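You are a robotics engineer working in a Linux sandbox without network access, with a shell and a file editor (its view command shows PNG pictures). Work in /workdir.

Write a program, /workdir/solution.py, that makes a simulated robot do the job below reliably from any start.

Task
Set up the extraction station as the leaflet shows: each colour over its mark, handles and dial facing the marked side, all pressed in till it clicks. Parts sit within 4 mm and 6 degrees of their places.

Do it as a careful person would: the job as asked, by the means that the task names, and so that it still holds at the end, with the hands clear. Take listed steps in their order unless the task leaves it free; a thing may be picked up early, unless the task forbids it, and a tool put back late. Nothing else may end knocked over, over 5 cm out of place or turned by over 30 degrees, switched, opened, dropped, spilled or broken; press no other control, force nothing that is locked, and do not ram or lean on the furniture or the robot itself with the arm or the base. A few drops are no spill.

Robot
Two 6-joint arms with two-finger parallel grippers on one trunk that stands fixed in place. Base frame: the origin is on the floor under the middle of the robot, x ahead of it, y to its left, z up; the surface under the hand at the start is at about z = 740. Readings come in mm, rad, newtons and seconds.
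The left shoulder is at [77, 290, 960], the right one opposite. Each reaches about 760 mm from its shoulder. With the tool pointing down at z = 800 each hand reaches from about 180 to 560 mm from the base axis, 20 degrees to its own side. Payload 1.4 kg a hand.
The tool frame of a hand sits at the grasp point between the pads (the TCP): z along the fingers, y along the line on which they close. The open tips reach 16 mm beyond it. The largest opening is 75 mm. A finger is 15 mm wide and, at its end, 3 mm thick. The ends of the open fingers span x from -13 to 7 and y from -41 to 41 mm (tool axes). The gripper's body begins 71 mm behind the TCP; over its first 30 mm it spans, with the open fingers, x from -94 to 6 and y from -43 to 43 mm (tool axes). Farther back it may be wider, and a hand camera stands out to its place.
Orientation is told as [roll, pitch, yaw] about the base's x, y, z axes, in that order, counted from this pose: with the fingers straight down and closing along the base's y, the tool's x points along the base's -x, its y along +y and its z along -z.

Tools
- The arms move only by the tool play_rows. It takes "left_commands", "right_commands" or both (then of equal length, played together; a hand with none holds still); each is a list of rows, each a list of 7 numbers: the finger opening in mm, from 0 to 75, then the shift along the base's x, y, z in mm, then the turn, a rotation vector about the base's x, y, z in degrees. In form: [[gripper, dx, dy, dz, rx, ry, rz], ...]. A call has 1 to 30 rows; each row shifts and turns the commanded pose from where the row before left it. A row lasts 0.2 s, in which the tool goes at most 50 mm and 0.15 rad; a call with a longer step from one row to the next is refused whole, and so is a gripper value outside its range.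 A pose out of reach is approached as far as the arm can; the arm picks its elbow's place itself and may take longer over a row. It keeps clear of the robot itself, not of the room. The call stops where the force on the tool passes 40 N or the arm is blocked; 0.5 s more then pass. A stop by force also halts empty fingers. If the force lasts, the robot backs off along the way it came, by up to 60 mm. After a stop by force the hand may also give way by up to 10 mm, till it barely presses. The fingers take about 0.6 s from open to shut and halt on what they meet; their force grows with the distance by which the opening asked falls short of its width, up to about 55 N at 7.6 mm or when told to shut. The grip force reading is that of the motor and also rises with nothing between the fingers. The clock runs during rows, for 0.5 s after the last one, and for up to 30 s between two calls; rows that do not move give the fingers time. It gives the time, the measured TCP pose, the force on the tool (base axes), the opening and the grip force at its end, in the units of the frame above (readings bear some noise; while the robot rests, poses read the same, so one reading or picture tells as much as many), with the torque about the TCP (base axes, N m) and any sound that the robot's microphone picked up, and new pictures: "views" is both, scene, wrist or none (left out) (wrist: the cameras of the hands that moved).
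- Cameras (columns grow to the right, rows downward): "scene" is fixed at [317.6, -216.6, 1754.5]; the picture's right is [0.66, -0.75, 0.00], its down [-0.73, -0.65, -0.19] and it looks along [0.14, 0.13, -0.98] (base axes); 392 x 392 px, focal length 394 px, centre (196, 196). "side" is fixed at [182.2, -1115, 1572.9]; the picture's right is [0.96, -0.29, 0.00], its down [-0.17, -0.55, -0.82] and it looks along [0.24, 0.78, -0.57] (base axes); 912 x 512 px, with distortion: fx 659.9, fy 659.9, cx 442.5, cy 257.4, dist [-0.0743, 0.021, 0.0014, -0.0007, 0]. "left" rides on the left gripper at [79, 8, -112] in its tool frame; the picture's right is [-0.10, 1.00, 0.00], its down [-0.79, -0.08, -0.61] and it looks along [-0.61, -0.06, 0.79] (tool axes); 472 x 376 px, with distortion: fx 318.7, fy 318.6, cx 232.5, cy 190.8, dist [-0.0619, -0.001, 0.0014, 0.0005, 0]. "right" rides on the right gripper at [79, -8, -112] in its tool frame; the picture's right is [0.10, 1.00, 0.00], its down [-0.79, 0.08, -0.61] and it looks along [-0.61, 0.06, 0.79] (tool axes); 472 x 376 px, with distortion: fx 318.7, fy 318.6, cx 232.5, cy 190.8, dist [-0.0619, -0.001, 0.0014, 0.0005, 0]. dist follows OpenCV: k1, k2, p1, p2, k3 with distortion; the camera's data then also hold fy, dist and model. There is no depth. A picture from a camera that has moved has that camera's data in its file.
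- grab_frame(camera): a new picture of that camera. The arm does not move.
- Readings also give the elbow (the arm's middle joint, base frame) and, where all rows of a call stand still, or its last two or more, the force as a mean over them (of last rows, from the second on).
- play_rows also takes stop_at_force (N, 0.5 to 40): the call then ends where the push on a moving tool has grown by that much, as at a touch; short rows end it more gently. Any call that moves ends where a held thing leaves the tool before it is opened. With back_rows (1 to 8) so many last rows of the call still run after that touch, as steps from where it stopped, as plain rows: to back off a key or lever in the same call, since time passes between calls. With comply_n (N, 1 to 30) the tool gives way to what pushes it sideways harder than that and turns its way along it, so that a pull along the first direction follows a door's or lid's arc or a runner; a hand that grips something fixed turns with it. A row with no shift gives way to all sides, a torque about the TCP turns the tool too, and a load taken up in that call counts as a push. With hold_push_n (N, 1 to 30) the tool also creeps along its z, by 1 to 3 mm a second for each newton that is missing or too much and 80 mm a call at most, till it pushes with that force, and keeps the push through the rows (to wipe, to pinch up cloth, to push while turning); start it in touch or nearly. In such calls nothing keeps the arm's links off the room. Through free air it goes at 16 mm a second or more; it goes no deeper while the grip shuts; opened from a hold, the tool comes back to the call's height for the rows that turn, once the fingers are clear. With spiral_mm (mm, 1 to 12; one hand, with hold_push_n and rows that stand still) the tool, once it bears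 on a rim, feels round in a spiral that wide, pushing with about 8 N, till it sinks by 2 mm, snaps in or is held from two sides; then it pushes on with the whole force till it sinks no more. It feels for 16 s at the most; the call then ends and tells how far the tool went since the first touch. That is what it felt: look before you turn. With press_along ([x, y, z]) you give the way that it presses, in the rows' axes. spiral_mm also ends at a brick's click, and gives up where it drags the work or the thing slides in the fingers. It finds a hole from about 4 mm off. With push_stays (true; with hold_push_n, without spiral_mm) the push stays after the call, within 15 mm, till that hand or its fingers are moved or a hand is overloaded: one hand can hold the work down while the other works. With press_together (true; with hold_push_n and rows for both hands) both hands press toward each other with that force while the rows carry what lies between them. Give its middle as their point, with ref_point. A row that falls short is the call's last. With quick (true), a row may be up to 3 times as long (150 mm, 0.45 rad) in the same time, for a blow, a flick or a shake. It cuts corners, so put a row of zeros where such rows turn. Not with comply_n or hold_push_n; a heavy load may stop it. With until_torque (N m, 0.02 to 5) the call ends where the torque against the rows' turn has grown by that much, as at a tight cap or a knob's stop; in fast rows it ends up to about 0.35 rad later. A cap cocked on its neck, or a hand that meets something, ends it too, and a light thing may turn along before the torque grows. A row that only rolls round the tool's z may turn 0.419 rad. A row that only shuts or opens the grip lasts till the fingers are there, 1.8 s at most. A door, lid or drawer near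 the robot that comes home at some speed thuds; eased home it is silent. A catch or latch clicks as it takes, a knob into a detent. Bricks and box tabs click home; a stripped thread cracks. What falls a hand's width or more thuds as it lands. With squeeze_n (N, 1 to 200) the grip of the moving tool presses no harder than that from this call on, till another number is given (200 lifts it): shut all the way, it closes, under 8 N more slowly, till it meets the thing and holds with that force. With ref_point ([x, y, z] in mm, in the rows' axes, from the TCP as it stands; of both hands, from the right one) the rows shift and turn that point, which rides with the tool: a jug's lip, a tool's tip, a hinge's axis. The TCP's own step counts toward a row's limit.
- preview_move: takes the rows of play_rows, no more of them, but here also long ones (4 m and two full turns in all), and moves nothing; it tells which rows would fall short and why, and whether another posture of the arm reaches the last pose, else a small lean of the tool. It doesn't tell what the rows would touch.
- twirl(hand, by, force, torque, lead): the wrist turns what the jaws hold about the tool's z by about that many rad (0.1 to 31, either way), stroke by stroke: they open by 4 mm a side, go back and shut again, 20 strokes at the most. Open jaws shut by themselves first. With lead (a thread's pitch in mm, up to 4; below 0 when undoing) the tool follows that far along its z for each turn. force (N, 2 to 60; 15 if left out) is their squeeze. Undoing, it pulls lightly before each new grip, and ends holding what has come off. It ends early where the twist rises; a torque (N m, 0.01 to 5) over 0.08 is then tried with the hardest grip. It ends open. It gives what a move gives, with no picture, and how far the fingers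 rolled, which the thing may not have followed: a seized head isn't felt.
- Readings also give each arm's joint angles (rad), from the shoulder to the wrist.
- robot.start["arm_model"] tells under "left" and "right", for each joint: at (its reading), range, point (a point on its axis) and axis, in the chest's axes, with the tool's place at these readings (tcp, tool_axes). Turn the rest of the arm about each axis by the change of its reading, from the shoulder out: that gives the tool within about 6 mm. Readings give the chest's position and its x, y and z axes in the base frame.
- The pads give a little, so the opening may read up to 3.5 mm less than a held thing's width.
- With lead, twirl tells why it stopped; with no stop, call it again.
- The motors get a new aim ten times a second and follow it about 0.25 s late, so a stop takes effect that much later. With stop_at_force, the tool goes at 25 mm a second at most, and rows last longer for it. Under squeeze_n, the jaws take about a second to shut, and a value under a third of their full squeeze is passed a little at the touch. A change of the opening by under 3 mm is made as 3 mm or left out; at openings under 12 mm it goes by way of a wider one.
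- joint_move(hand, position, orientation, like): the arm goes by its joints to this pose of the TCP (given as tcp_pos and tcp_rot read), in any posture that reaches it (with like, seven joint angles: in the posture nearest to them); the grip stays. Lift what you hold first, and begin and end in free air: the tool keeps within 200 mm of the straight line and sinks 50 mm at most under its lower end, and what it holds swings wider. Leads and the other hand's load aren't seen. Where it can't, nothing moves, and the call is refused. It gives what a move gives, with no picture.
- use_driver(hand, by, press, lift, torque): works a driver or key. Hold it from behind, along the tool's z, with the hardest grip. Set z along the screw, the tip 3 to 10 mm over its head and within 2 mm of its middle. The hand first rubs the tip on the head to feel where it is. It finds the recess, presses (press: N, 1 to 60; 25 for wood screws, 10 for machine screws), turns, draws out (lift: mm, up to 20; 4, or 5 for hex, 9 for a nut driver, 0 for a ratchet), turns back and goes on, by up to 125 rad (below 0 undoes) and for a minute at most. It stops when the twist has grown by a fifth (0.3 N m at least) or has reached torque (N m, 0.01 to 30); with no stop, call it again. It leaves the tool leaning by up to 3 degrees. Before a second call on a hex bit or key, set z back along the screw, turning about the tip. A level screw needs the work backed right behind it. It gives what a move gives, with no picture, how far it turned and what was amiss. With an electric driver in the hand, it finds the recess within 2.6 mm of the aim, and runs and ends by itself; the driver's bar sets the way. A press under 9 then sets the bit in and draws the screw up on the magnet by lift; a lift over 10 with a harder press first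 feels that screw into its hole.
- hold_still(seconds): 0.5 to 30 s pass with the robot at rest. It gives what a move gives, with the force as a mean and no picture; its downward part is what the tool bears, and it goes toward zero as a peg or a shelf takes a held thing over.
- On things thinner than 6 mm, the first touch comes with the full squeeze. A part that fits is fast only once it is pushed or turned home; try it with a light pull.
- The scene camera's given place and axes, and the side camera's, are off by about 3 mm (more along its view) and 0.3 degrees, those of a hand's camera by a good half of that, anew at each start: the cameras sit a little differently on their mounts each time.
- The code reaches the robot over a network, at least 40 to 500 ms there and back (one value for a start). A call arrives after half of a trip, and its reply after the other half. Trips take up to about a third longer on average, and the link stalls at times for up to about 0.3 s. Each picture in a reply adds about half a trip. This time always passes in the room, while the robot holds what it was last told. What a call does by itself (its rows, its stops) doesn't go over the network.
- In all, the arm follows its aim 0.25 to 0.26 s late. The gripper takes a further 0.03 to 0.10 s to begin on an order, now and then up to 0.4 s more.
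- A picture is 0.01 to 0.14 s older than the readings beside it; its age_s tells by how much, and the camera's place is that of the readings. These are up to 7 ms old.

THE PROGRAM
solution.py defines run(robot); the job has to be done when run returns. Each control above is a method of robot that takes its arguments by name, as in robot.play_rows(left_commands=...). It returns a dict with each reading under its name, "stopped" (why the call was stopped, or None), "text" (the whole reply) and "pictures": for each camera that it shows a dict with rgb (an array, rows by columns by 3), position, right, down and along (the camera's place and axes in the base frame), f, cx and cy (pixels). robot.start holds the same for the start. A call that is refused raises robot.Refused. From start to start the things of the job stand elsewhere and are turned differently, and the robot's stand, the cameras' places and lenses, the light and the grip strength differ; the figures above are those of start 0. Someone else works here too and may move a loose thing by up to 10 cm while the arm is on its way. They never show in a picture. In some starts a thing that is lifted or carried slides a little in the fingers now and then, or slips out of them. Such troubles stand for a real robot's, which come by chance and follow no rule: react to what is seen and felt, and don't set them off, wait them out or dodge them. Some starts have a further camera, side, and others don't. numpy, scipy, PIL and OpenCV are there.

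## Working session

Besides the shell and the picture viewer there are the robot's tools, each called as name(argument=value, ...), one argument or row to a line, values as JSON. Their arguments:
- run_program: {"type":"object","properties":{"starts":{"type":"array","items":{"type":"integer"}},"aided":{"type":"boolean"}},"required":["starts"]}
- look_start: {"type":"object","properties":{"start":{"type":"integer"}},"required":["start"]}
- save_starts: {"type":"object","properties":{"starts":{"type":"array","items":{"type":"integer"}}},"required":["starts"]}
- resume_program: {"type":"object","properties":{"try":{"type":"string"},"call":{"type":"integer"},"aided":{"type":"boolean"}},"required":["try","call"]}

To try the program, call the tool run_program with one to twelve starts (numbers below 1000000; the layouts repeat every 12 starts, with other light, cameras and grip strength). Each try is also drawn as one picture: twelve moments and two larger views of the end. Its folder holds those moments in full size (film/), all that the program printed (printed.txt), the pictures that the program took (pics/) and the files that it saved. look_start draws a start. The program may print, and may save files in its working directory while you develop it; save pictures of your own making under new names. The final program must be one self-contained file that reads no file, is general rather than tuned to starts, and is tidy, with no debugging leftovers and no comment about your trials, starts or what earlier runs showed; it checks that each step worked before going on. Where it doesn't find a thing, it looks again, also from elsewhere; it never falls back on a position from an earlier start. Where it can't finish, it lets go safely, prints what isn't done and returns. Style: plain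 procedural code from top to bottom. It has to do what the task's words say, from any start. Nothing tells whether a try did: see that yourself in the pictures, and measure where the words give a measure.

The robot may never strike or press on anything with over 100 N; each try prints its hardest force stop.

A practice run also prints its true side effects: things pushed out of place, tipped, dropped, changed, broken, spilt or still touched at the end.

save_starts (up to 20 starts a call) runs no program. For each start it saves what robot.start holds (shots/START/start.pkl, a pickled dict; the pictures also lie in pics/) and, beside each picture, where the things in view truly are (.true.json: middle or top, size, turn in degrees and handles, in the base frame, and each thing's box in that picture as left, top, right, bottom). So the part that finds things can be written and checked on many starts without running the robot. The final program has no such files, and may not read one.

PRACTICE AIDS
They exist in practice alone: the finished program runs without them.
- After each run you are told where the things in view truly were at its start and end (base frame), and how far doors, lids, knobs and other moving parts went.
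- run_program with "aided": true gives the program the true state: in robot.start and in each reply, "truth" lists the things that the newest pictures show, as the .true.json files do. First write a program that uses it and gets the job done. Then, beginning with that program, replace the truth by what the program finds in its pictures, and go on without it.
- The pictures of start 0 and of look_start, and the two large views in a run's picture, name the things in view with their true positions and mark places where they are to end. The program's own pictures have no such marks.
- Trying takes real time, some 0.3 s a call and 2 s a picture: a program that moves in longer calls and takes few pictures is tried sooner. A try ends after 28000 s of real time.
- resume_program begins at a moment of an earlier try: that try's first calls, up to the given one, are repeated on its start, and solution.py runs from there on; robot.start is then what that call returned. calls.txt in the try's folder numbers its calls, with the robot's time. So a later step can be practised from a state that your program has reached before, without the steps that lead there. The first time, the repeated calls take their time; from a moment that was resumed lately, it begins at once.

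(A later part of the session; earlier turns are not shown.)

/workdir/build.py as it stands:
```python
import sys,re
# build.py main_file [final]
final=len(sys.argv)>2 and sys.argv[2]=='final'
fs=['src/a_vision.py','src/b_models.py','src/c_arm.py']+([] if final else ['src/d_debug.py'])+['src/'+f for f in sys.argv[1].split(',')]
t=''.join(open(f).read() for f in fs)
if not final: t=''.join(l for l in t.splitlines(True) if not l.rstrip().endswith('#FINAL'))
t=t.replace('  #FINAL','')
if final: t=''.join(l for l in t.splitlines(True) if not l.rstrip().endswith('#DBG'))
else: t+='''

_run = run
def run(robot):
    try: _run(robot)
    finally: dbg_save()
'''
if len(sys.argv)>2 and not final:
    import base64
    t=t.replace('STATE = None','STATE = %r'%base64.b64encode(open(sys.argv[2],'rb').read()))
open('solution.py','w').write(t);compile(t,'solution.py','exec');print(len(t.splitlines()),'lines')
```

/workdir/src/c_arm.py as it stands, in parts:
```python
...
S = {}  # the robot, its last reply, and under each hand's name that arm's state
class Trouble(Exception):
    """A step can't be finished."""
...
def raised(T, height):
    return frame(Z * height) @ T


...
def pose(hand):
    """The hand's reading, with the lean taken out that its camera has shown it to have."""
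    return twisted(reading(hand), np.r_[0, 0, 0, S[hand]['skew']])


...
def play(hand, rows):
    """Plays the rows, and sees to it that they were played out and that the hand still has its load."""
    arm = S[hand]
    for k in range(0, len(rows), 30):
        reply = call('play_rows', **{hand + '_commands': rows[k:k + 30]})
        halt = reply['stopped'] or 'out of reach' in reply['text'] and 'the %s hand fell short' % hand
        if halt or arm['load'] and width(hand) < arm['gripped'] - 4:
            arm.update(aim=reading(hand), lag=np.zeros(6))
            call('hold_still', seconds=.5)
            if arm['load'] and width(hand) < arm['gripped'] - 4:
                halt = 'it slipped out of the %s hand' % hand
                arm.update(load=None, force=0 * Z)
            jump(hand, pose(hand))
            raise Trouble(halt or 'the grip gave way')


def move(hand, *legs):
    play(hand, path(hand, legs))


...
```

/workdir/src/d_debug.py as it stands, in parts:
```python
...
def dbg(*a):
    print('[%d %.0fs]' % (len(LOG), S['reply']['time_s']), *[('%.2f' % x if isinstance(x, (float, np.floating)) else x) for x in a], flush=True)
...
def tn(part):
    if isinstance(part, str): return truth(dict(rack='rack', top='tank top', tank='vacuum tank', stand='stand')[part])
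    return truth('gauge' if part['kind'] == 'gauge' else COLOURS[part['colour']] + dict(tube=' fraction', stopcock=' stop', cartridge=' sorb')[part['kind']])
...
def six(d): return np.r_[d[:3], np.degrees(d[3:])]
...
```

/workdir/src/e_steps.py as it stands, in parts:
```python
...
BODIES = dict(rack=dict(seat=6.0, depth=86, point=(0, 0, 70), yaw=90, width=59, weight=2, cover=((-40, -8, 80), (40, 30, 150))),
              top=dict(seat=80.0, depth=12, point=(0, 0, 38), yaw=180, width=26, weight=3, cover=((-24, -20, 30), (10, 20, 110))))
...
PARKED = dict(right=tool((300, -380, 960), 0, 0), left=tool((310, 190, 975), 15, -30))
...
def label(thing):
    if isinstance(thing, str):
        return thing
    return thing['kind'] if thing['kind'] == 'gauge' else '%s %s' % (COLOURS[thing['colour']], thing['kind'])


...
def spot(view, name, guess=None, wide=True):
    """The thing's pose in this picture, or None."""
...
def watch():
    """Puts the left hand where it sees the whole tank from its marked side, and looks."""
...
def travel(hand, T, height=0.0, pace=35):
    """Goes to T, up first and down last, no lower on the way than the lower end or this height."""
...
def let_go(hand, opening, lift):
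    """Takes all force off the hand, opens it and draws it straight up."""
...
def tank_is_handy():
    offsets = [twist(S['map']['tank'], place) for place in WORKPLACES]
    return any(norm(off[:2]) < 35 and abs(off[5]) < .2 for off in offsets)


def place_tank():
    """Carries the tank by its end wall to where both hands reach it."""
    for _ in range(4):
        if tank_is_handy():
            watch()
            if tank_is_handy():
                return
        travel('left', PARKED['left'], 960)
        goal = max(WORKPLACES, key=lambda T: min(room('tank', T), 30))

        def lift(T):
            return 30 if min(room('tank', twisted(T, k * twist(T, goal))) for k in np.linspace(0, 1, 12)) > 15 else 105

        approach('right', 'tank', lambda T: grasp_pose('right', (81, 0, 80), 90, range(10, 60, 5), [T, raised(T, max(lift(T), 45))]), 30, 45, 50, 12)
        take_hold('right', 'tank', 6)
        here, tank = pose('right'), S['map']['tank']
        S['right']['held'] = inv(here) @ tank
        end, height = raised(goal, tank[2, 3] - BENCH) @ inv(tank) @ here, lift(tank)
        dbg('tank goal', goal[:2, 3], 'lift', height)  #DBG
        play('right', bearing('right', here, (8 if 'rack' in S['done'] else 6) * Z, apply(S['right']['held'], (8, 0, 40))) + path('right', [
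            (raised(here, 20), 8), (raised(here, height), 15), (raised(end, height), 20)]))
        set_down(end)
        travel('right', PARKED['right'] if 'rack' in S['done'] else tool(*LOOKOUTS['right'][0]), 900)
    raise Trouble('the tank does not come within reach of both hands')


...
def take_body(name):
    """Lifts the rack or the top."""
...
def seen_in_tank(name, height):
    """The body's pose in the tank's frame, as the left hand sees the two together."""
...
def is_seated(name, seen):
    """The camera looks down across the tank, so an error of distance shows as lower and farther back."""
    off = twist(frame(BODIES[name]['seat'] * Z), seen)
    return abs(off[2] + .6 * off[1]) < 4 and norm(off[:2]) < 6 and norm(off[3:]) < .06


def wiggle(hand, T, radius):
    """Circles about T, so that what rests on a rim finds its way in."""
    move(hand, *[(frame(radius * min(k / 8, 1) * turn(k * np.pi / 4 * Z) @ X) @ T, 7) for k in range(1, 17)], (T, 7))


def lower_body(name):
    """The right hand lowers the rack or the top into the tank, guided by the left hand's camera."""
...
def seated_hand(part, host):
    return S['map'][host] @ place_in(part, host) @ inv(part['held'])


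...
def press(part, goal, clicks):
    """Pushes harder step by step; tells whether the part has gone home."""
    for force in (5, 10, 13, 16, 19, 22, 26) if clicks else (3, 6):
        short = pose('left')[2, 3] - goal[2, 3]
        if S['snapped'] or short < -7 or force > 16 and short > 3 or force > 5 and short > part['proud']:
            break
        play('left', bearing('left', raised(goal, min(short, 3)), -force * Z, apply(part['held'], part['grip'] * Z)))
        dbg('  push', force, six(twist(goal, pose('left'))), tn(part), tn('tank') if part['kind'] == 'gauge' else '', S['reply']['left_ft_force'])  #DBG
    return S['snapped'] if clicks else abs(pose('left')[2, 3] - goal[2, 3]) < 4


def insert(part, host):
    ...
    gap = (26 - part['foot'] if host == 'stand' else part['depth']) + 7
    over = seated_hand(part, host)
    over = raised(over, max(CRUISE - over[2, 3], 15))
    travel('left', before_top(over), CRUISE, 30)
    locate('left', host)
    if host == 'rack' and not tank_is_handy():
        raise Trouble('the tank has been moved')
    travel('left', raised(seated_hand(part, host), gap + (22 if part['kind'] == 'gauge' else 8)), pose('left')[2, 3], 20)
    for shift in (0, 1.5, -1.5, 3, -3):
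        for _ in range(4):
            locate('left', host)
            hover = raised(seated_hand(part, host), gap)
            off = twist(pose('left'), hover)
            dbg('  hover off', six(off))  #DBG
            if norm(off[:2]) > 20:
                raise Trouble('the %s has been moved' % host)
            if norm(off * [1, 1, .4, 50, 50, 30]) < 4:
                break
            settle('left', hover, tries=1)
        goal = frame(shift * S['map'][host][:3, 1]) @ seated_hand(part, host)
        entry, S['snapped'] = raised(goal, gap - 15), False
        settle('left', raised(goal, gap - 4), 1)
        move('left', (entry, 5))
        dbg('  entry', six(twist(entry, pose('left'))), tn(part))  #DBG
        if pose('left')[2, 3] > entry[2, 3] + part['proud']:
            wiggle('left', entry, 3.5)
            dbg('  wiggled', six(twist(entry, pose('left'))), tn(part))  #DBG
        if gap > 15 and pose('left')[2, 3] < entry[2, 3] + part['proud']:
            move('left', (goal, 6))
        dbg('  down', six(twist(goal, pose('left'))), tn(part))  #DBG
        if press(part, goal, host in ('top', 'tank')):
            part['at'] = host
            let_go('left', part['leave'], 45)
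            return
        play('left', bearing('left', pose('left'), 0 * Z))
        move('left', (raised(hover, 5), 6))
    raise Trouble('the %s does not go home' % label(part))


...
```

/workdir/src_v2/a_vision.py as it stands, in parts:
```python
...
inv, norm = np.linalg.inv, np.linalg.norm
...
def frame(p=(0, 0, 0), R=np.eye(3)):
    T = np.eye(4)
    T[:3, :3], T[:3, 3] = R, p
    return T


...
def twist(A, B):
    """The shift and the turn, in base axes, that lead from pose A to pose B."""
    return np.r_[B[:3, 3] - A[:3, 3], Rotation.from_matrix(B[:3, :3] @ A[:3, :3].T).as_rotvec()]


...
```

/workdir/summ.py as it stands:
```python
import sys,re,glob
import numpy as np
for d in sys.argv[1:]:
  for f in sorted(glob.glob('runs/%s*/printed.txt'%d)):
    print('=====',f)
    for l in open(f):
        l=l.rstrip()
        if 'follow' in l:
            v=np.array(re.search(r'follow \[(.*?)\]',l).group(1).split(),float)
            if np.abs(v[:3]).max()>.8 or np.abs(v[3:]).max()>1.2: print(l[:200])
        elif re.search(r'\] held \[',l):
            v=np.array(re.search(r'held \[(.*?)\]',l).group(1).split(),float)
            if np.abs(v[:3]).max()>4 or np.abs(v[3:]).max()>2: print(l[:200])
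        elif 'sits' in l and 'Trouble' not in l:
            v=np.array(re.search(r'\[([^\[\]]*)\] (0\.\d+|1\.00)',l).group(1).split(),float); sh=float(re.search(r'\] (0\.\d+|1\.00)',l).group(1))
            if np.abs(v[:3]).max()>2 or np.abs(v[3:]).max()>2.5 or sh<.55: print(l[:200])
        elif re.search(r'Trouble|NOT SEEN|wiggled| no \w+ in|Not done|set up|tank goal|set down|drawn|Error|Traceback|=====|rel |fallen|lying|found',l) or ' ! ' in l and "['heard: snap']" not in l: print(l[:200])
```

View /workdir/v/a.png

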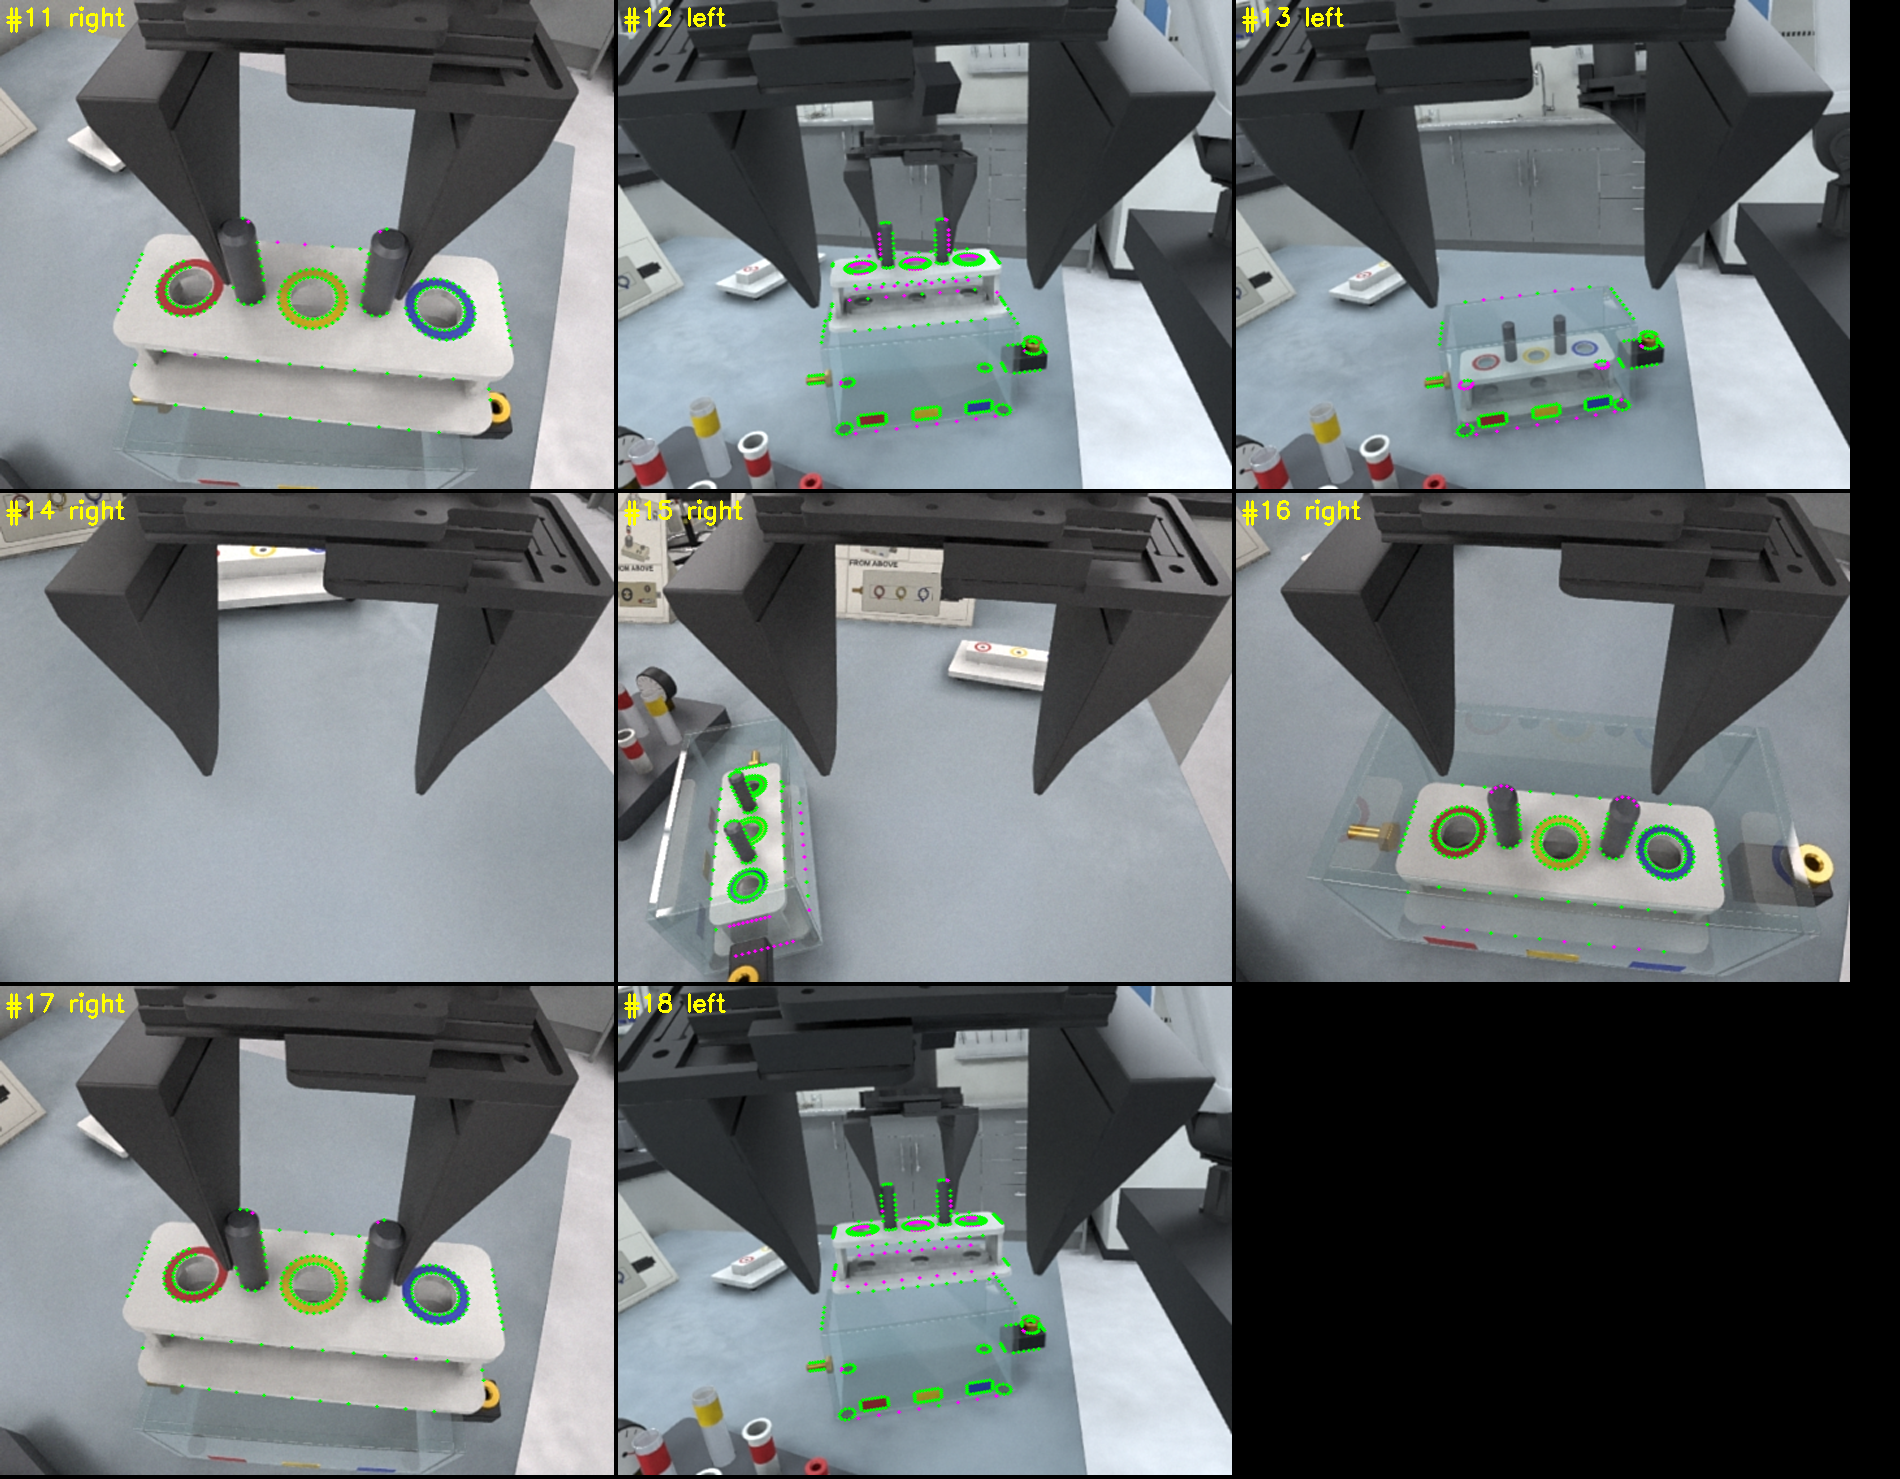

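```bash
cd /workdir && python3 - <<'E'
def sub(f,a,b):
    t=open(f).read(); assert t.count(a)==1,(f,a,t.count(a))
    open(f,'w').write(t.replace(a,b))
e='src/e_steps.py'
sub(e,"""        if pose('left')[2, 3] > entry[2, 3] + part['proud']:
            wiggle('left', entry, 3.5)
            dbg('  wiggled', six(twist(entry, pose('left'))), tn(part))  #DBG
        if gap > 15 and pose('left')[2, 3] < entry[2, 3] + part['proud']:
            move('left', (goal, 6))
        dbg('  down', six(twist(goal, pose('left'))), tn(part))  #DBG
        if press(part, goal, host in ('top', 'tank')):
""","""        entered = pose('left')[2, 3] < entry[2, 3] + part['proud']
        if not entered: dbg('  MISSED', label(part))  #DBG
        if entered and gap > 15:
            move('left', (goal, 6))
        if entered and press(part, goal, host in ('top', 'tank')):
""")
sub(e," or force > 5 and short > part['proud']:",":")
sub(e,"for shift in (0, 1.5, -1.5, 3, -3):","for shift in (0 * Y, 0 * Y, 1.5 * Y, -1.5 * Y, 1.5 * X, -1.5 * X, 3 * Y, -3 * Y):")
sub(e,"goal = frame(shift * S['map'][host][:3, 1]) @ seated_hand(part, host)","goal = frame(S['map'][host][:3, :3] @ shift) @ seated_hand(part, host)")
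sub(e,"""        if tank_is_handy():
            watch()
            if tank_is_handy():
                return
""","""        if tank_is_handy():
            view = watch()
            if tank_is_handy():
                return view
""")
sub(e,'''"""Carries the tank by its end wall to where both hands reach it."""''','''"""Carries the tank by its end wall to where both hands reach it; gives the left hand's view of it there."""''')
sub(e,"""    place_tank()
    take_body(name)
    lower_body(name)
    S['map'][name] = pose('right') @ S['right']['held']
    let_go('right', min(BODIES[name]['width'] + 24, 75), 80)
    travel('right', PARKED['right'])
    if not is_seated(name, seen_in_tank(name, BODIES[name]['seat'])):
        raise Trouble('the %s sits askew' % name)
""","""    view = place_tank()
    T = spot(view, name, raised(view['found'], BODIES[name]['seat']), False)
    if T is None or not is_seated(name, inv(view['found']) @ T):
        take_body(name)
        lower_body(name)
        S['map'][name] = pose('right') @ S['right']['held']
        let_go('right', min(BODIES[name]['width'] + 24, 75), 80)
        travel('right', PARKED['right'])
        if not is_seated(name, seen_in_tank(name, BODIES[name]['seat'])):
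            raise Trouble('the %s sits askew' % name)
""")
c='src/c_arm.py'
sub(c,"""                halt = 'it slipped out of the %s hand' % hand
""","""                halt = 'it slipped out of the %s hand' % hand
                dbg('SLIP at', pose(hand)[:3, 3], tn(arm['load']))  #DBG
""")
E
sed -i 's/|wiggled|/|MISSED|SLIP|/' summ.py; python3 build.py e_steps.py
```

```text
1300 lines
```

run_program(
  starts=[8,9,10,11,12,13,14,15,16,17,18,19],
  aided=true,
)

```text
start 8: the program ran to its end; ended at 585 s after 358 calls; force stops 0; side effects: none; picture: runs/022_start8/film.png
truly, at the start (base frame, mm): vacuum tank middle [575.0, -135.0, 786.0], turned -66.0 degrees; collecting rack middle [429.0, -352.0, 780.0], turned -89.0 degrees; tank top middle [648.0, -390.0, 758.0], turned -78.0 degrees; red fraction tube middle [504.0, 84.0, 789.0], turned -104.0 degrees; yellow fraction tube middle [493.0, 42.0, 789.0], turned -104.0 degrees; blue fraction tube middle [515.0, 127.0, 789.0], turned -104.0 degrees; vacuum gauge middle [547.0, 73.0, 788.0], turned -104.0 degrees; red stopcock middle [404.0, 65.0, 775.0], turned -104.0 degrees; red sorbent cartridge middle [451.0, 53.0, 777.0], turned -104.0 degrees; yellow stopcock middle [426.0, 150.0, 775.0], turned -104.0 degrees; yellow sorbent cartridge middle [462.0, 95.0, 777.0], turned -104.0 degrees; blue stopcock middle [415.0, 107.0, 775.0], turned -104.0 degrees; blue sorbent cartridge middle [473.0, 138.0, 777.0], turned -104.0 degrees; stator middle [480.0, 297.0, 751.0], turned -90.0 degrees; cartridge stand middle [483.0, 90.0, 753.0], turned -104.0 degrees; stator ring middle [538.0, 635.0, 753.0], turned -90.0 degrees
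truly, at the end (base frame, mm): vacuum tank middle [391.0, -117.0, 786.0], turned -159.0 degrees; collecting rack middle [397.0, -114.0, 786.0], turned -159.0 degrees; tank top middle [400.0, -114.0, 838.0], turned -159.0 degrees; red fraction tube middle [442.0, -97.0, 787.0], turned -159.0 degrees; yellow fraction tube middle [398.0, -114.0, 787.0], turned -158.0 degrees; blue fraction tube middle [353.0, -131.0, 787.0], turned -159.0 degrees; vacuum gauge middle [293.0, -154.0, 814.0], turned -160.0 degrees; red stopcock middle [443.0, -93.0, 867.0], turned -161.0 degrees; red sorbent cartridge middle [445.0, -98.0, 909.0], turned -160.0 degrees; yellow stopcock middle [398.0, -110.0, 867.0], turned -158.0 degrees; yellow sorbent cartridge middle [400.0, -114.0, 909.0], turned -160.0 degrees; blue stopcock middle [354.0, -127.0, 867.0], turned -160.0 degrees; blue sorbent cartridge middle [355.0, -131.0, 909.0], turned -159.0 degrees; knurled ring nut middle [490.0, 219.0, 765.0], turned -90.0 degrees; cartridge stand middle [483.0, 91.0, 753.0], turned -105.0 degrees; stator middle [480.0, 297.0, 751.0], turned -90.0 degrees
4 47
[246 553s]    follow [-0.3 -0.4  0.  -0.2  0.4  0. ] 38.60 [([270.0, -83.0, 908.0], -160.0, 4)]
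[246 553s]   see #93 tank [ 388.1 -133.2  743.2] rpy [   0.4   -2.1 -159. ] 0.74 345
[246 553s]   see #93 port [ 388.1 -133.2  743.2] rpy [   0.4   -2.1 -159. ] 0.00 0
[247 556s]   see #94 ('gauge', 3) [ 287.8 -168.4  824.6] rpy [   0.1    1.2 -158.9] 0.96 48
[247 556s]    follow [-0.1  0.2  0.   0.1  0.1  0.2] 38.60 [([293.0, -155.0, 848.0], -158.0, 1)]
[247 556s]   see #94 tank [ 394.1 -131.8  747.2] rpy [   0.5   -0.1 -159.2] 0.70 115
[247 556s]   see #94 port [ 394.2 -131.9  747.1] rpy [   0.5   -0.  -159.2] 0.96 26
[247 556s]   hover off [  1.1  -2.3 -20.   -0.8   1.   -0.3]
[248 558s] settle left [ 1.3 -2.9  3.5 -0.9  0.5  0.2] bias [ 1.6  0.5  0.5 -1.6 -0.2 -0.5]
[248 558s]   see #95 ('gauge', 3) [ 287.5 -169.4  800.8] rpy [   2.3    0.4 -159.4] 0.95 48
[248 558s]    follow [ 0.4  2.2 -0.5  3.  -0.5 -0. ] 38.60 [([293.0, -155.0, 824.0], -159.0, 4)]
[248 558s]   see #95 tank [ 394.1 -131.7  748. ] rpy [   0.5    0.2 -159.4] 0.62 66
[248 558s]   see #95 port [ 394.1 -131.7  748. ] rpy [   0.5    0.2 -159.4] 1.00 12
[248 558s]   hover off [ 0.8 -2.8  4.6  1.7  0.8 -0. ]
[249 561s] settle left [ 0.3  0.8 -0.4  0.4  0.3  0.1] bias [ 1.8  1.1  0.1 -1.3  0.1 -0.4]
[250 562s]   entry [-0.2  1.   0.8  0.1 -0.3  0.2] [([294.0, -156.0, 815.0], -159.0, 2)]
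[251 564s]   push 5 [-0.9  1.  -0.5  0.7  0.   0.1] [([294.0, -157.0, 815.0], -159.0, 2)] [([392.0, -118.0, 786.0], -158.0, 0)] [0.6, 0.2, 6.0]
[252 566s]   push 10 [-1.2  1.1 -2.4  0.8  0.1  0.1] [([294.0, -157.0, 814.0], -159.0, 2)] [([392.0, -118.0, 786.0], -158.0, 0)] [1.3, -0.6, 13.1]
[253 567s]   push 13 [-1.3  1.5 -3.5  1.1  0.2  0.1] [([294.0, -157.0, 814.0], -159.0, 1)] [([392.0, -118.0, 786.0], -158.0, 0)] [-1.9, 3.8, 15.9]
[254 568s]    ! None ['heard: snap']
[254 568s]   push 16 [-1.6  1.1 -5.   1.6  0.6  0. ] [([294.0, -157.0, 813.0], -159.0, 1)] [([391.0, -118.0, 786.0], -158.0, 0)] [-0.9, 3.4, 19.3]
[257 575s]   no tank in #96
[258 581s]   see #97 tank [ 399.9 -111.4  737. ] rpy [  -1.4    0.9 -159.8] 0.78 291
[258 581s]   see #97 port [ 399.9 -111.4  737. ] rpy [  -1.4    0.9 -159.8] 0.00 0
[258 581s]   see #97 ('gauge', 3) [ 293.6 -151.5  777.7] rpy [  -1.4    0.9 -159.8] 0.00 0
[258 581s]   sits gauge [0. 0. 0. 0. 0. 0.] 0.00 [([293.0, -154.0, 814.0], -160.0, 0)] [([391.0, -117.0, 786.0], -159.0, 0)]
[258 581s]   NOT SEEN SITTING
[258 581s] ===== gauge calls so far 356
The station is set up.

start 9: the program ran to its end; ended at 476 s after 327 calls; force stops 0; side effects: none; picture: runs/022_start9/film.png
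truly, at the start (base frame, mm): vacuum tank middle [612.0, -122.0, 786.0], turned -124.0 degrees; collecting rack middle [432.0, -243.0, 780.0], turned -85.0 degrees; tank top middle [631.0, -380.0, 758.0], turned -102.0 degrees; red fraction tube middle [538.0, 98.0, 789.0], turned -84.0 degrees; yellow fraction tube middle [543.0, 54.0, 789.0], turned -84.0 degrees; blue fraction tube middle [534.0, 142.0, 789.0], turned -84.0 degrees; vacuum gauge middle [582.0, 103.0, 788.0], turned -84.0 degrees; red stopcock middle [451.0, 44.0, 775.0], turned -84.0 degrees; red sorbent cartridge middle [499.0, 50.0, 777.0], turned -84.0 degrees; yellow stopcock middle [442.0, 132.0, 775.0], turned -84.0 degrees; yellow sorbent cartridge middle [494.0, 93.0, 777.0], turned -84.0 degrees; blue stopcock middle [446.0, 88.0, 775.0], turned -84.0 degrees; blue sorbent cartridge middle [490.0, 137.0, 777.0], turned -84.0 degrees; knurled ring nut middle [490.0, 219.0, 765.0], turned -90.0 degrees; cartridge stand middle [516.0, 96.0, 753.0], turned -84.0 degrees; stator middle [480.0, 297.0, 751.0], turned -90.0 degrees
truly, at the end (base frame, mm): vacuum tank middle [392.0, -96.0, 786.0], turned -152.0 degrees; collecting rack middle [399.0, -93.0, 786.0], turned -152.0 degrees; tank top middle [401.0, -93.0, 838.0], turned -152.0 degrees; red fraction tube middle [441.0, -71.0, 787.0], turned -150.0 degrees; yellow fraction tube middle [398.0, -94.0, 787.0], turned -152.0 degrees; blue fraction tube middle [356.0, -116.0, 787.0], turned -152.0 degrees; vacuum gauge middle [300.0, -145.0, 814.0], turned -152.0 degrees; red stopcock middle [441.0, -66.0, 867.0], turned -152.0 degrees; red sorbent cartridge middle [444.0, -70.0, 909.0], turned -152.0 degrees; yellow stopcock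 middle [399.0, -89.0, 867.0], turned -152.0 degrees; yellow sorbent cartridge middle [401.0, -93.0, 909.0], turned -154.0 degrees; blue stopcock middle [356.0, -111.0, 867.0], turned -152.0 degrees; blue sorbent cartridge middle [359.0, -115.0, 909.0], turned -152.0 degrees; knurled ring nut middle [490.0, 219.0, 765.0], turned -90.0 degrees; stator middle [480.0, 297.0, 751.0], turned -90.0 degrees; cartridge stand middle [516.0, 97.0, 753.0], turned -84.0 degrees
-0.5  0.1] 38.60 [([271.0, -72.0, 909.0], -152.0, 2)]
[222 441s]   no tank in #85
[223 446s]   see #86 ('gauge', 3) [323.9 122.  916.8] rpy [-19.   -3.1 -99.3] 0.98 54
[223 446s]    follow [ 0.1  0.1  0.   0.1 -0.1 -0.1] 38.60 [([337.0, 126.0, 945.0], -98.0, 17)]
[223 446s]   see #86 tank [ 390.  -100.3  743.4] rpy [   0.1   -0.9 -153. ] 0.78 294
[223 446s]   see #86 port [ 390.  -100.3  743.4] rpy [   0.1   -0.9 -153. ] 0.00 0
[224 452s]   see #87 ('gauge', 3) [ 291.2 -147.2  824. ] rpy [  -0.5    0.6 -153.3] 0.98 55
[224 452s]    follow [-0.   0.1 -0.1 -0.  -0.   0.2] 38.60 [([297.0, -140.0, 850.0], -151.0, 2)]
[224 452s]   see #87 tank [ 392.8 -105.6  741.8] rpy [  -0.3   -1.3 -154.5] 0.64 119
[224 452s]   see #87 port [ 393.1 -105.4  741.7] rpy [  -0.3   -1.3 -154.5] 0.90 26
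[224 452s]   hover off [  3.   -5.9 -22.2  -0.9   1.5  -1.2]
[225 454s] settle left [-0.7 -3.  -3.3 -0.6  0.4 -0.2] bias [ 1.8 -0.6  0.9 -0.6 -0.4 -0.5]
[225 454s]   see #88 ('gauge', 3) [ 295.2 -149.6  804.9] rpy [  -0.4    0.8 -154.3] 1.00 55
[225 454s]    follow [-0.  0. -0. -0.  0.  0.] 38.60 [([301.0, -143.0, 831.0], -152.0, 1)]
[225 454s]   see #88 tank [ 395.2 -105.   744.9] rpy [   0.1    0.  -154.5] 0.61 81
[225 454s]   see #88 port [ 395.2 -105.   744.9] rpy [   0.1    0.  -154.5] 1.00 9
[225 454s]   hover off [-1.8 -2.9 -2.6 -0.7  0.3 -0.3]
[226 455s] settle left [-0.2  0.1 -1.4  0.1  0.   0.1] bias [ 1.6 -0.5 -0.3 -0.5 -0.4 -0.4]
[227 457s]   entry [-0.3  0.4  1.5 -0.   0.  -0.1] [([300.0, -145.0, 815.0], -152.0, 1)]
[228 458s]   push 5 [-1.   0.9  0.   0.4  0.1 -0.1] [([300.0, -145.0, 815.0], -152.0, 1)] [([392.0, -96.0, 786.0], -152.0, 0)] [-4.0, 7.5, 6.7]
[229 460s]   push 10 [-1.8  0.9 -1.8  0.7  0.2  0.1] [([300.0, -145.0, 815.0], -152.0, 1)] [([392.0, -96.0, 786.0], -152.0, 0)] [-1.8, 5.8, 13.0]
[230 461s]    ! None ['heard: snap']
[230 461s]   push 13 [-2.1  1.1 -3.8  1.2  0.4  0. ] [([299.0, -145.0, 813.0], -152.0, 0)] [([392.0, -96.0, 786.0], -152.0, 0)] [-1.2, 3.2, 17.9]
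[233 467s]   no tank in #89
[234 473s]   see #90 tank [397.4 -97.3 743.5] rpy [   0.7    0.3 -153.3] 0.76 298
[234 473s]   see #90 port [397.4 -97.3 743.5] rpy [   0.7    0.3 -153.3] 0.00 0
[234 473s]   see #90 ('gauge', 3) [ 296.  -147.7  785.5] rpy [   0.7    0.3 -153.3] 0.00 0
[234 473s]   sits gauge [0. 0. 0. 0. 0. 0.] 0.00 [([300.0, -145.0, 814.0], -152.0, 0)] [([392.0, -96.0, 786.0], -152.0, 0)]
[234 473s]   NOT SEEN SITTING
[234 473s] ===== gauge calls so far 325
The station is set up.

start 10: the program ran to its end; ended at 522 s after 355 calls; force stops 0; side effects: none; picture: runs/022_start10/film.png
truly, at the start (base frame, mm): vacuum tank middle [548.0, -126.0, 786.0], turned -75.0 degrees; collecting rack middle [417.0, -358.0, 780.0], turned -57.0 degrees; tank top middle [612.0, -374.0, 758.0], turned -91.0 degrees; red fraction tube middle [541.0, 93.0, 789.0], turned -87.0 degrees; yellow fraction tube middle [543.0, 49.0, 789.0], turned -87.0 degrees; blue fraction tube middle [539.0, 136.0, 789.0], turned -87.0 degrees; vacuum gauge middle [585.0, 94.0, 788.0], turned -87.0 degrees; red stopcock middle [451.0, 45.0, 775.0], turned -87.0 degrees; red sorbent cartridge middle [499.0, 47.0, 777.0], turned -87.0 degrees; yellow stopcock middle [447.0, 132.0, 775.0], turned -87.0 degrees; yellow sorbent cartridge middle [497.0, 91.0, 777.0], turned -87.0 degrees; blue stopcock middle [449.0, 88.0, 775.0], turned -87.0 degrees; blue sorbent cartridge middle [495.0, 135.0, 777.0], turned -87.0 degrees; stator middle [480.0, 297.0, 751.0], turned -90.0 degrees; cartridge stand middle [519.0, 92.0, 753.0], turned -87.0 degrees; stator ring middle [538.0, 635.0, 753.0], turned -90.0 degrees
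truly, at the end (base frame, mm): vacuum tank middle [387.0, -87.0, 786.0], turned -159.0 degrees; collecting rack middle [393.0, -83.0, 786.0], turned -159.0 degrees; tank top middle [396.0, -82.0, 838.0], turned -159.0 degrees; red fraction tube middle [438.0, -65.0, 787.0], turned -159.0 degrees; yellow fraction tube middle [393.0, -83.0, 787.0], turned -160.0 degrees; blue fraction tube middle [348.0, -100.0, 787.0], turned -158.0 degrees; vacuum gauge middle [290.0, -124.0, 814.0], turned -160.0 degrees; red stopcock middle [439.0, -61.0, 867.0], turned -159.0 degrees; red sorbent cartridge middle [441.0, -65.0, 909.0], turned -158.0 degrees; yellow stopcock middle [394.0, -78.0, 867.0], turned -158.0 degrees; yellow sorbent cartridge middle [396.0, -82.0, 909.0], turned -161.0 degrees; blue stopcock middle [349.0, -95.0, 867.0], turned -161.0 degrees; blue sorbent cartridge middle [351.0, -100.0, 909.0], turned -159.0 degrees; knurled ring nut middle [490.0, 219.0, 765.0], turned -90.0 degrees; stator middle [480.0, 297.0, 751.0], turned -90.0 degrees; cartridge stand middle [519.0, 97.0, 753.0], turned -90.0 degrees
.1  -29.9 -130.     0.5  -15.     9.5]
Trouble in backing off: the stand has been moved.
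[240 498s]   see #98 ('gauge', 3) [265.9 -54.4 883.4] rpy [   0.2   -0.1 -159.3] 0.75 41
[240 498s]    follow [ 0.1 -0.1  0.1  0.1 -0.2  0. ] 38.60 [([264.0, -55.0, 911.0], -160.0, 1)]
[240 498s]   see #98 tank [402.  -85.1 747.7] rpy [   1.7    1.2 -158.5] 0.67 275
[240 498s]   see #98 port [402.1 -86.  747.7] rpy [   1.7    1.2 -158.5] 0.78 14
[241 501s]   see #99 ('gauge', 3) [ 291.  -122.   822.2] rpy [   0.     0.3 -158.3] 0.76 42
[241 501s]    follow [-0.1  0.1 -0.   0.   0.1  0. ] 38.60 [([289.0, -122.0, 848.0], -159.0, 1)]
[241 501s]   see #99 tank [397.2 -83.9 744.5] rpy [   0.2    0.2 -158.4] 0.64 115
[241 501s]   see #99 port [397.3 -84.1 744.3] rpy [   0.2    0.3 -158.4] 0.88 28
[241 501s]   hover off [  0.6  -3.2 -20.9  -0.1   0.   -0.1]
[242 503s] settle left [-0.1 -1.   0.3 -0.   0.2 -0. ] bias [ 3.  -0.5  4.2 -0.5 -0.6  0. ]
[242 503s]   see #100 ('gauge', 3) [ 291.3 -124.6  801. ] rpy [  -0.    -0.  -158.5] 0.84 46
[242 503s]    follow [ 0.2  0.  -0.   0.  -0.2 -0. ] 38.60 [([291.0, -123.0, 827.0], -159.0, 2)]
[242 503s]   see #100 tank [396.4 -87.6 744.4] rpy [   1.1    0.  -159.7] 0.62 83
[242 503s]   see #100 port [396.4 -87.8 744.4] rpy [   1.1    0.  -159.7] 0.94 15
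[242 503s]   hover off [-2.  -0.6  0.9 -1.  -0.4 -1.2]
[243 504s] settle left [-1.3  0.5 -1.   0.2 -0.1 -0. ] bias [ 1.9 -0.1  3.4 -0.3 -0.7 -0. ]
[244 506s] settle left [ 1.9 -1.6  0.1  0.1  0.1  0.2] bias [ 3.4 -1.4  3.5 -0.2 -0.6  0.1]
[245 507s] settle left [ 0.5  0.5  0.1 -0.1 -0.3  0. ] bias [ 3.8 -1.   3.6 -0.3 -0.8  0.1]
[246 509s]   entry [-0.4  0.5  1.9  0.1 -0.2  0.3] [([289.0, -123.0, 815.0], -160.0, 3)]
[247 510s]   push 5 [-1.3  1.   0.8  0.3 -0.   0.2] [([289.0, -124.0, 815.0], -160.0, 2)] [([387.0, -87.0, 786.0], -159.0, 0)] [-0.6, 0.7, 6.4]
[248 512s]    ! None ['heard: snap']
[248 512s]   push 10 [-1.5  0.9 -1.9  0.8  0.1  0.4] [([289.0, -124.0, 813.0], -160.0, 1)] [([387.0, -87.0, 786.0], -159.0, 0)] [-1.7, 6.2, 12.7]
[251 517s]   see #101 tank [394.6 -79.8 745.4] rpy [  -1.2   -0.5 -158.5] 0.63 152
[251 517s]   see #101 port [394.9 -79.7 745.4] rpy [  -1.2   -0.5 -158.5] 0.50 19
[251 517s]   see #101 ('gauge', 3) [ 290.1 -121.7  788.3] rpy [  -2.3   -0.1 -159. ] 0.79 56
[251 517s]   sits gauge [ 0.   0.1 -0.7  1.2 -0.  -0.5] 0.79 [([290.0, -124.0, 814.0], -160.0, 0)] [([387.0, -87.0, 786.0], -159.0, 0)]
[251 517s] ===== gauge calls so far 353
The station is set up.

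start 11: the program ran to its end; ended at 459 s after 325 calls; force stops 0; side effects: none; picture: runs/022_start11/film.png
truly, at the start (base frame, mm): vacuum tank middle [532.0, -132.0, 786.0], turned -71.0 degrees; collecting rack middle [364.0, -269.0, 780.0], turned -106.0 degrees; tank top middle [572.0, -376.0, 758.0], turned -91.0 degrees; red fraction tube middle [532.0, 96.0, 789.0], turned -89.0 degrees; yellow fraction tube middle [533.0, 52.0, 789.0], turned -89.0 degrees; blue fraction tube middle [531.0, 140.0, 789.0], turned -89.0 degrees; vacuum gauge middle [576.0, 97.0, 788.0], turned -89.0 degrees; red stopcock middle [440.0, 50.0, 775.0], turned -89.0 degrees; red sorbent cartridge middle [489.0, 51.0, 777.0], turned -89.0 degrees; yellow stopcock middle [438.0, 138.0, 775.0], turned -89.0 degrees; yellow sorbent cartridge middle [488.0, 95.0, 777.0], turned -89.0 degrees; blue stopcock middle [439.0, 94.0, 775.0], turned -89.0 degrees; blue sorbent cartridge middle [487.0, 139.0, 777.0], turned -89.0 degrees; knurled ring nut middle [440.0, 219.0, 765.0], turned -90.0 degrees; stator middle [430.0, 297.0, 751.0], turned -90.0 degrees; cartridge stand middle [510.0, 95.0, 753.0], turned -89.0 degrees
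truly, at the end (base frame, mm): vacuum tank middle [392.0, -107.0, 786.0], turned -159.0 degrees; collecting rack middle [399.0, -105.0, 786.0], turned -159.0 degrees; tank top middle [401.0, -104.0, 838.0], turned -159.0 degrees; red fraction tube middle [443.0, -88.0, 787.0], turned -160.0 degrees; yellow fraction tube middle [399.0, -105.0, 787.0], turned -161.0 degrees; blue fraction tube middle [354.0, -123.0, 787.0], turned -159.0 degrees; vacuum gauge middle [294.0, -144.0, 814.0], turned -160.0 degrees; red stopcock middle [444.0, -83.0, 867.0], turned -160.0 degrees; red sorbent cartridge middle [446.0, -87.0, 909.0], turned -159.0 degrees; yellow stopcock middle [399.0, -100.0, 867.0], turned -159.0 degrees; yellow sorbent cartridge middle [401.0, -104.0, 909.0], turned -159.0 degrees; blue stopcock middle [354.0, -117.0, 867.0], turned -160.0 degrees; blue sorbent cartridge middle [356.0, -121.0, 909.0], turned -159.0 degrees; knurled ring nut middle [440.0, 219.0, 765.0], turned -90.0 degrees; stator middle [430.0, 297.0, 751.0], turned -90.0 degrees; cartridge stand middle [510.0, 96.0, 753.0], turned -89.0 degrees
.1] rpy [ -0.8  -1.7 -89.5] 0.99 52
[224 431s]   held [ 0.  -0.6  2.   0.9  2.1 -0.6] middle -0.03 -0.40
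[226 436s]   see #83 ('gauge', 3) [271.8 -72.3 881.8] rpy [  -0.6    0.1 -160.9] 1.00 52
[226 436s]    follow [ 0.1 -0.2  0.1 -0.  -0.2 -0.1] 38.60 [([267.0, -74.0, 913.0], -160.0, 1)]
[226 436s]   see #83 tank [ 403.2 -103.4  738.7] rpy [  -0.6    0.  -160.4] 0.73 318
[226 436s]   see #83 port [ 403.  -103.6  738.6] rpy [  -0.6    0.  -160.4] 1.00 28
[227 439s]   see #84 ('gauge', 3) [ 294.3 -140.8  817.6] rpy [  -0.4   -0.2 -160.2] 1.00 53
[227 439s]    follow [-0.   0.3 -0.   0.2  0.   0. ] 38.60 [([290.0, -141.0, 849.0], -159.0, 0)]
[227 439s]   see #84 tank [ 405.1 -106.4  740.1] rpy [  -0.1   -0.  -160.5] 0.69 124
[227 439s]   see #84 port [ 404.9 -106.6  740. ] rpy [  -0.1    0.  -160.5] 0.94 29
[227 439s]   hover off [  4.   -3.7 -20.   -0.3  -0.4  -0.3]
[228 441s] settle left [ 1.8 -3.4  1.7 -0.5 -0.1 -0.1] bias [ 4.  -0.1  3.2 -0.3 -0.2 -0.2]
[228 441s]   see #85 ('gauge', 3) [ 296.8 -140.6  795.8] rpy [  -0.7    0.2 -160.5] 1.00 53
[228 441s]    follow [-0.1 -0.1 -0.1 -0.2  0.1  0. ] 38.60 [([293.0, -141.0, 827.0], -159.0, 0)]
[228 441s]   see #85 tank [ 404.4 -107.6  740.2] rpy [   0.2   -0.2 -160.9] 0.63 80
[228 441s]   see #85 port [ 404.4 -107.6  740.2] rpy [   0.2   -0.2 -160.8] 1.00 12
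[228 441s]   hover off [ 1.2 -3.   2.4 -1.   0.1 -0.4]
[229 443s] settle left [-0.4 -0.1  0.  -0.3 -0.1 -0.1] bias [ 3.6 -0.2  3.2 -0.5 -0.2 -0.3]
[230 444s]   entry [-0.1 -0.3  0.3  0.2 -0.   0.1] [([294.0, -144.0, 815.0], -160.0, 1)]
[231 446s]   push 5 [-0.5 -0.1 -1.1  0.3 -0.2 -0. ] [([294.0, -144.0, 815.0], -160.0, 1)] [([392.0, -107.0, 786.0], -159.0, 0)] [-1.7, 2.6, 7.2]
[232 447s]   push 10 [ 0.3  0.8 -2.1  0.7 -0.1  0.2] [([294.0, -144.0, 814.0], -160.0, 1)] [([392.0, -107.0, 786.0], -159.0, 0)] [-3.0, 6.7, 13.3]
[233 449s]    ! None ['heard: snap']
[233 449s]   push 13 [ 0.5  1.3 -3.8  1.1 -0.   0.2] [([294.0, -144.0, 814.0], -160.0, 0)] [([392.0, -107.0, 786.0], -159.0, 0)] [-1.5, 2.7, 18.5]
[236 454s]   see #86 tank [ 407.  -103.4  742. ] rpy [  -0.2    0.2 -160.5] 0.63 160
[236 454s]   see #86 port [ 407.1 -104.3  741.9] rpy [  -0.2    0.2 -160.5] 0.56 24
[236 454s]   see #86 ('gauge', 3) [ 300.1 -141.3  783.7] rpy [  -0.9   -0.  -160.6] 0.82 59
[236 454s]   sits gauge [-0.3  0.  -0.5  0.6  0.4 -0.1] 0.82 [([294.0, -144.0, 814.0], -160.0, 0)] [([392.0, -107.0, 786.0], -159.0, 0)]
[236 454s] ===== gauge calls so far 323
The station is set up.

start 12: the program ran to its end; ended at 462 s after 340 calls; force stops 0; side effects: none; picture: runs/022_start12/film.png
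truly, at the start (base frame, mm): vacuum tank middle [514.0, -146.0, 786.0], turned -114.0 degrees; collecting rack middle [426.0, -401.0, 780.0], turned -84.0 degrees; tank top middle [576.0, -376.0, 758.0], turned -93.0 degrees; red fraction tube middle [546.0, 90.0, 789.0], turned -96.0 degrees; yellow fraction tube middle [541.0, 46.0, 789.0], turned -96.0 degrees; blue fraction tube middle [551.0, 133.0, 789.0], turned -96.0 degrees; vacuum gauge middle [589.0, 85.0, 788.0], turned -96.0 degrees; red stopcock middle [449.0, 56.0, 775.0], turned -96.0 degrees; red sorbent cartridge middle [497.0, 51.0, 777.0], turned -96.0 degrees; yellow stopcock middle [459.0, 144.0, 775.0], turned -96.0 degrees; yellow sorbent cartridge middle [502.0, 95.0, 777.0], turned -96.0 degrees; blue stopcock middle [454.0, 100.0, 775.0], turned -96.0 degrees; blue sorbent cartridge middle [507.0, 138.0, 777.0], turned -96.0 degrees; knurled ring nut middle [440.0, 219.0, 765.0], turned -90.0 degrees; stator middle [430.0, 297.0, 751.0], turned -90.0 degrees; cartridge stand middle [524.0, 92.0, 753.0], turned -96.0 degrees
truly, at the end (base frame, mm): vacuum tank middle [387.0, -87.0, 786.0], turned -159.0 degrees; collecting rack middle [393.0, -84.0, 786.0], turned -159.0 degrees; tank top middle [396.0, -84.0, 838.0], turned -159.0 degrees; red fraction tube middle [438.0, -67.0, 787.0], turned -157.0 degrees; yellow fraction tube middle [394.0, -84.0, 787.0], turned -157.0 degrees; blue fraction tube middle [349.0, -102.0, 787.0], turned -160.0 degrees; vacuum gauge middle [289.0, -124.0, 814.0], turned -159.0 degrees; red stopcock middle [439.0, -63.0, 867.0], turned -158.0 degrees; red sorbent cartridge middle [441.0, -67.0, 909.0], turned -161.0 degrees; yellow stopcock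 middle [394.0, -80.0, 867.0], turned -160.0 degrees; yellow sorbent cartridge middle [396.0, -84.0, 909.0], turned -158.0 degrees; blue stopcock middle [349.0, -97.0, 867.0], turned -159.0 degrees; blue sorbent cartridge middle [351.0, -101.0, 909.0], turned -163.0 degrees; knurled ring nut middle [440.0, 219.0, 765.0], turned -90.0 degrees; stator middle [430.0, 297.0, 751.0], turned -90.0 degrees; trap column middle [508.0, 270.0, 747.0], turned -90.0 degrees
.3   -1.4 -153.7] 0.77 330
[234 432s]   see #85 port [389.6 -76.9 737.1] rpy [  -2.3   -1.4 -153.7] 0.96 47
[235 435s]   see #86 ('gauge', 3) [ 292.5 -129.3  818. ] rpy [  -0.9    0.9 -153.6] 0.78 40
[235 435s]    follow [ 0.1  0.  -0.  -0.1 -0.  -0.1] 38.70 [([291.0, -134.0, 846.0], -155.0, 1)]
[235 435s]   see #86 tank [396.1 -82.6 743.5] rpy [   0.2   -0.  -153.8] 0.71 118
[235 435s]   see #86 port [396.  -82.8 743.4] rpy [   0.2    0.  -153.8] 0.97 33
[235 435s]   hover off [  1.8  -2.6 -16.9  -1.3   0.3  -0.3]
[236 437s] settle left [ 2.7 -2.7  2.4 -0.7  0.5 -0.2] bias [ 3.2 -0.5  0.  -0.8 -0.3 -0.5]
[236 437s]   see #87 ('gauge', 3) [ 291.9 -129.3  798.2] rpy [  -0.3    0.7 -153.6] 0.79 41
[236 437s]    follow [-0.   0.1  0.   0.1  0.   0.1] 38.70 [([292.0, -133.0, 826.0], -155.0, 1)]
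[236 437s]   see #87 tank [394.  -82.9 743.8] rpy [   0.1   -0.  -153.7] 0.64 72
[236 437s]   see #87 port [393.9 -83.  743.8] rpy [   0.1   -0.  -153.7] 1.00 12
[236 437s]   hover off [ 0.9 -3.2  2.9 -0.7  0.6 -0.1]
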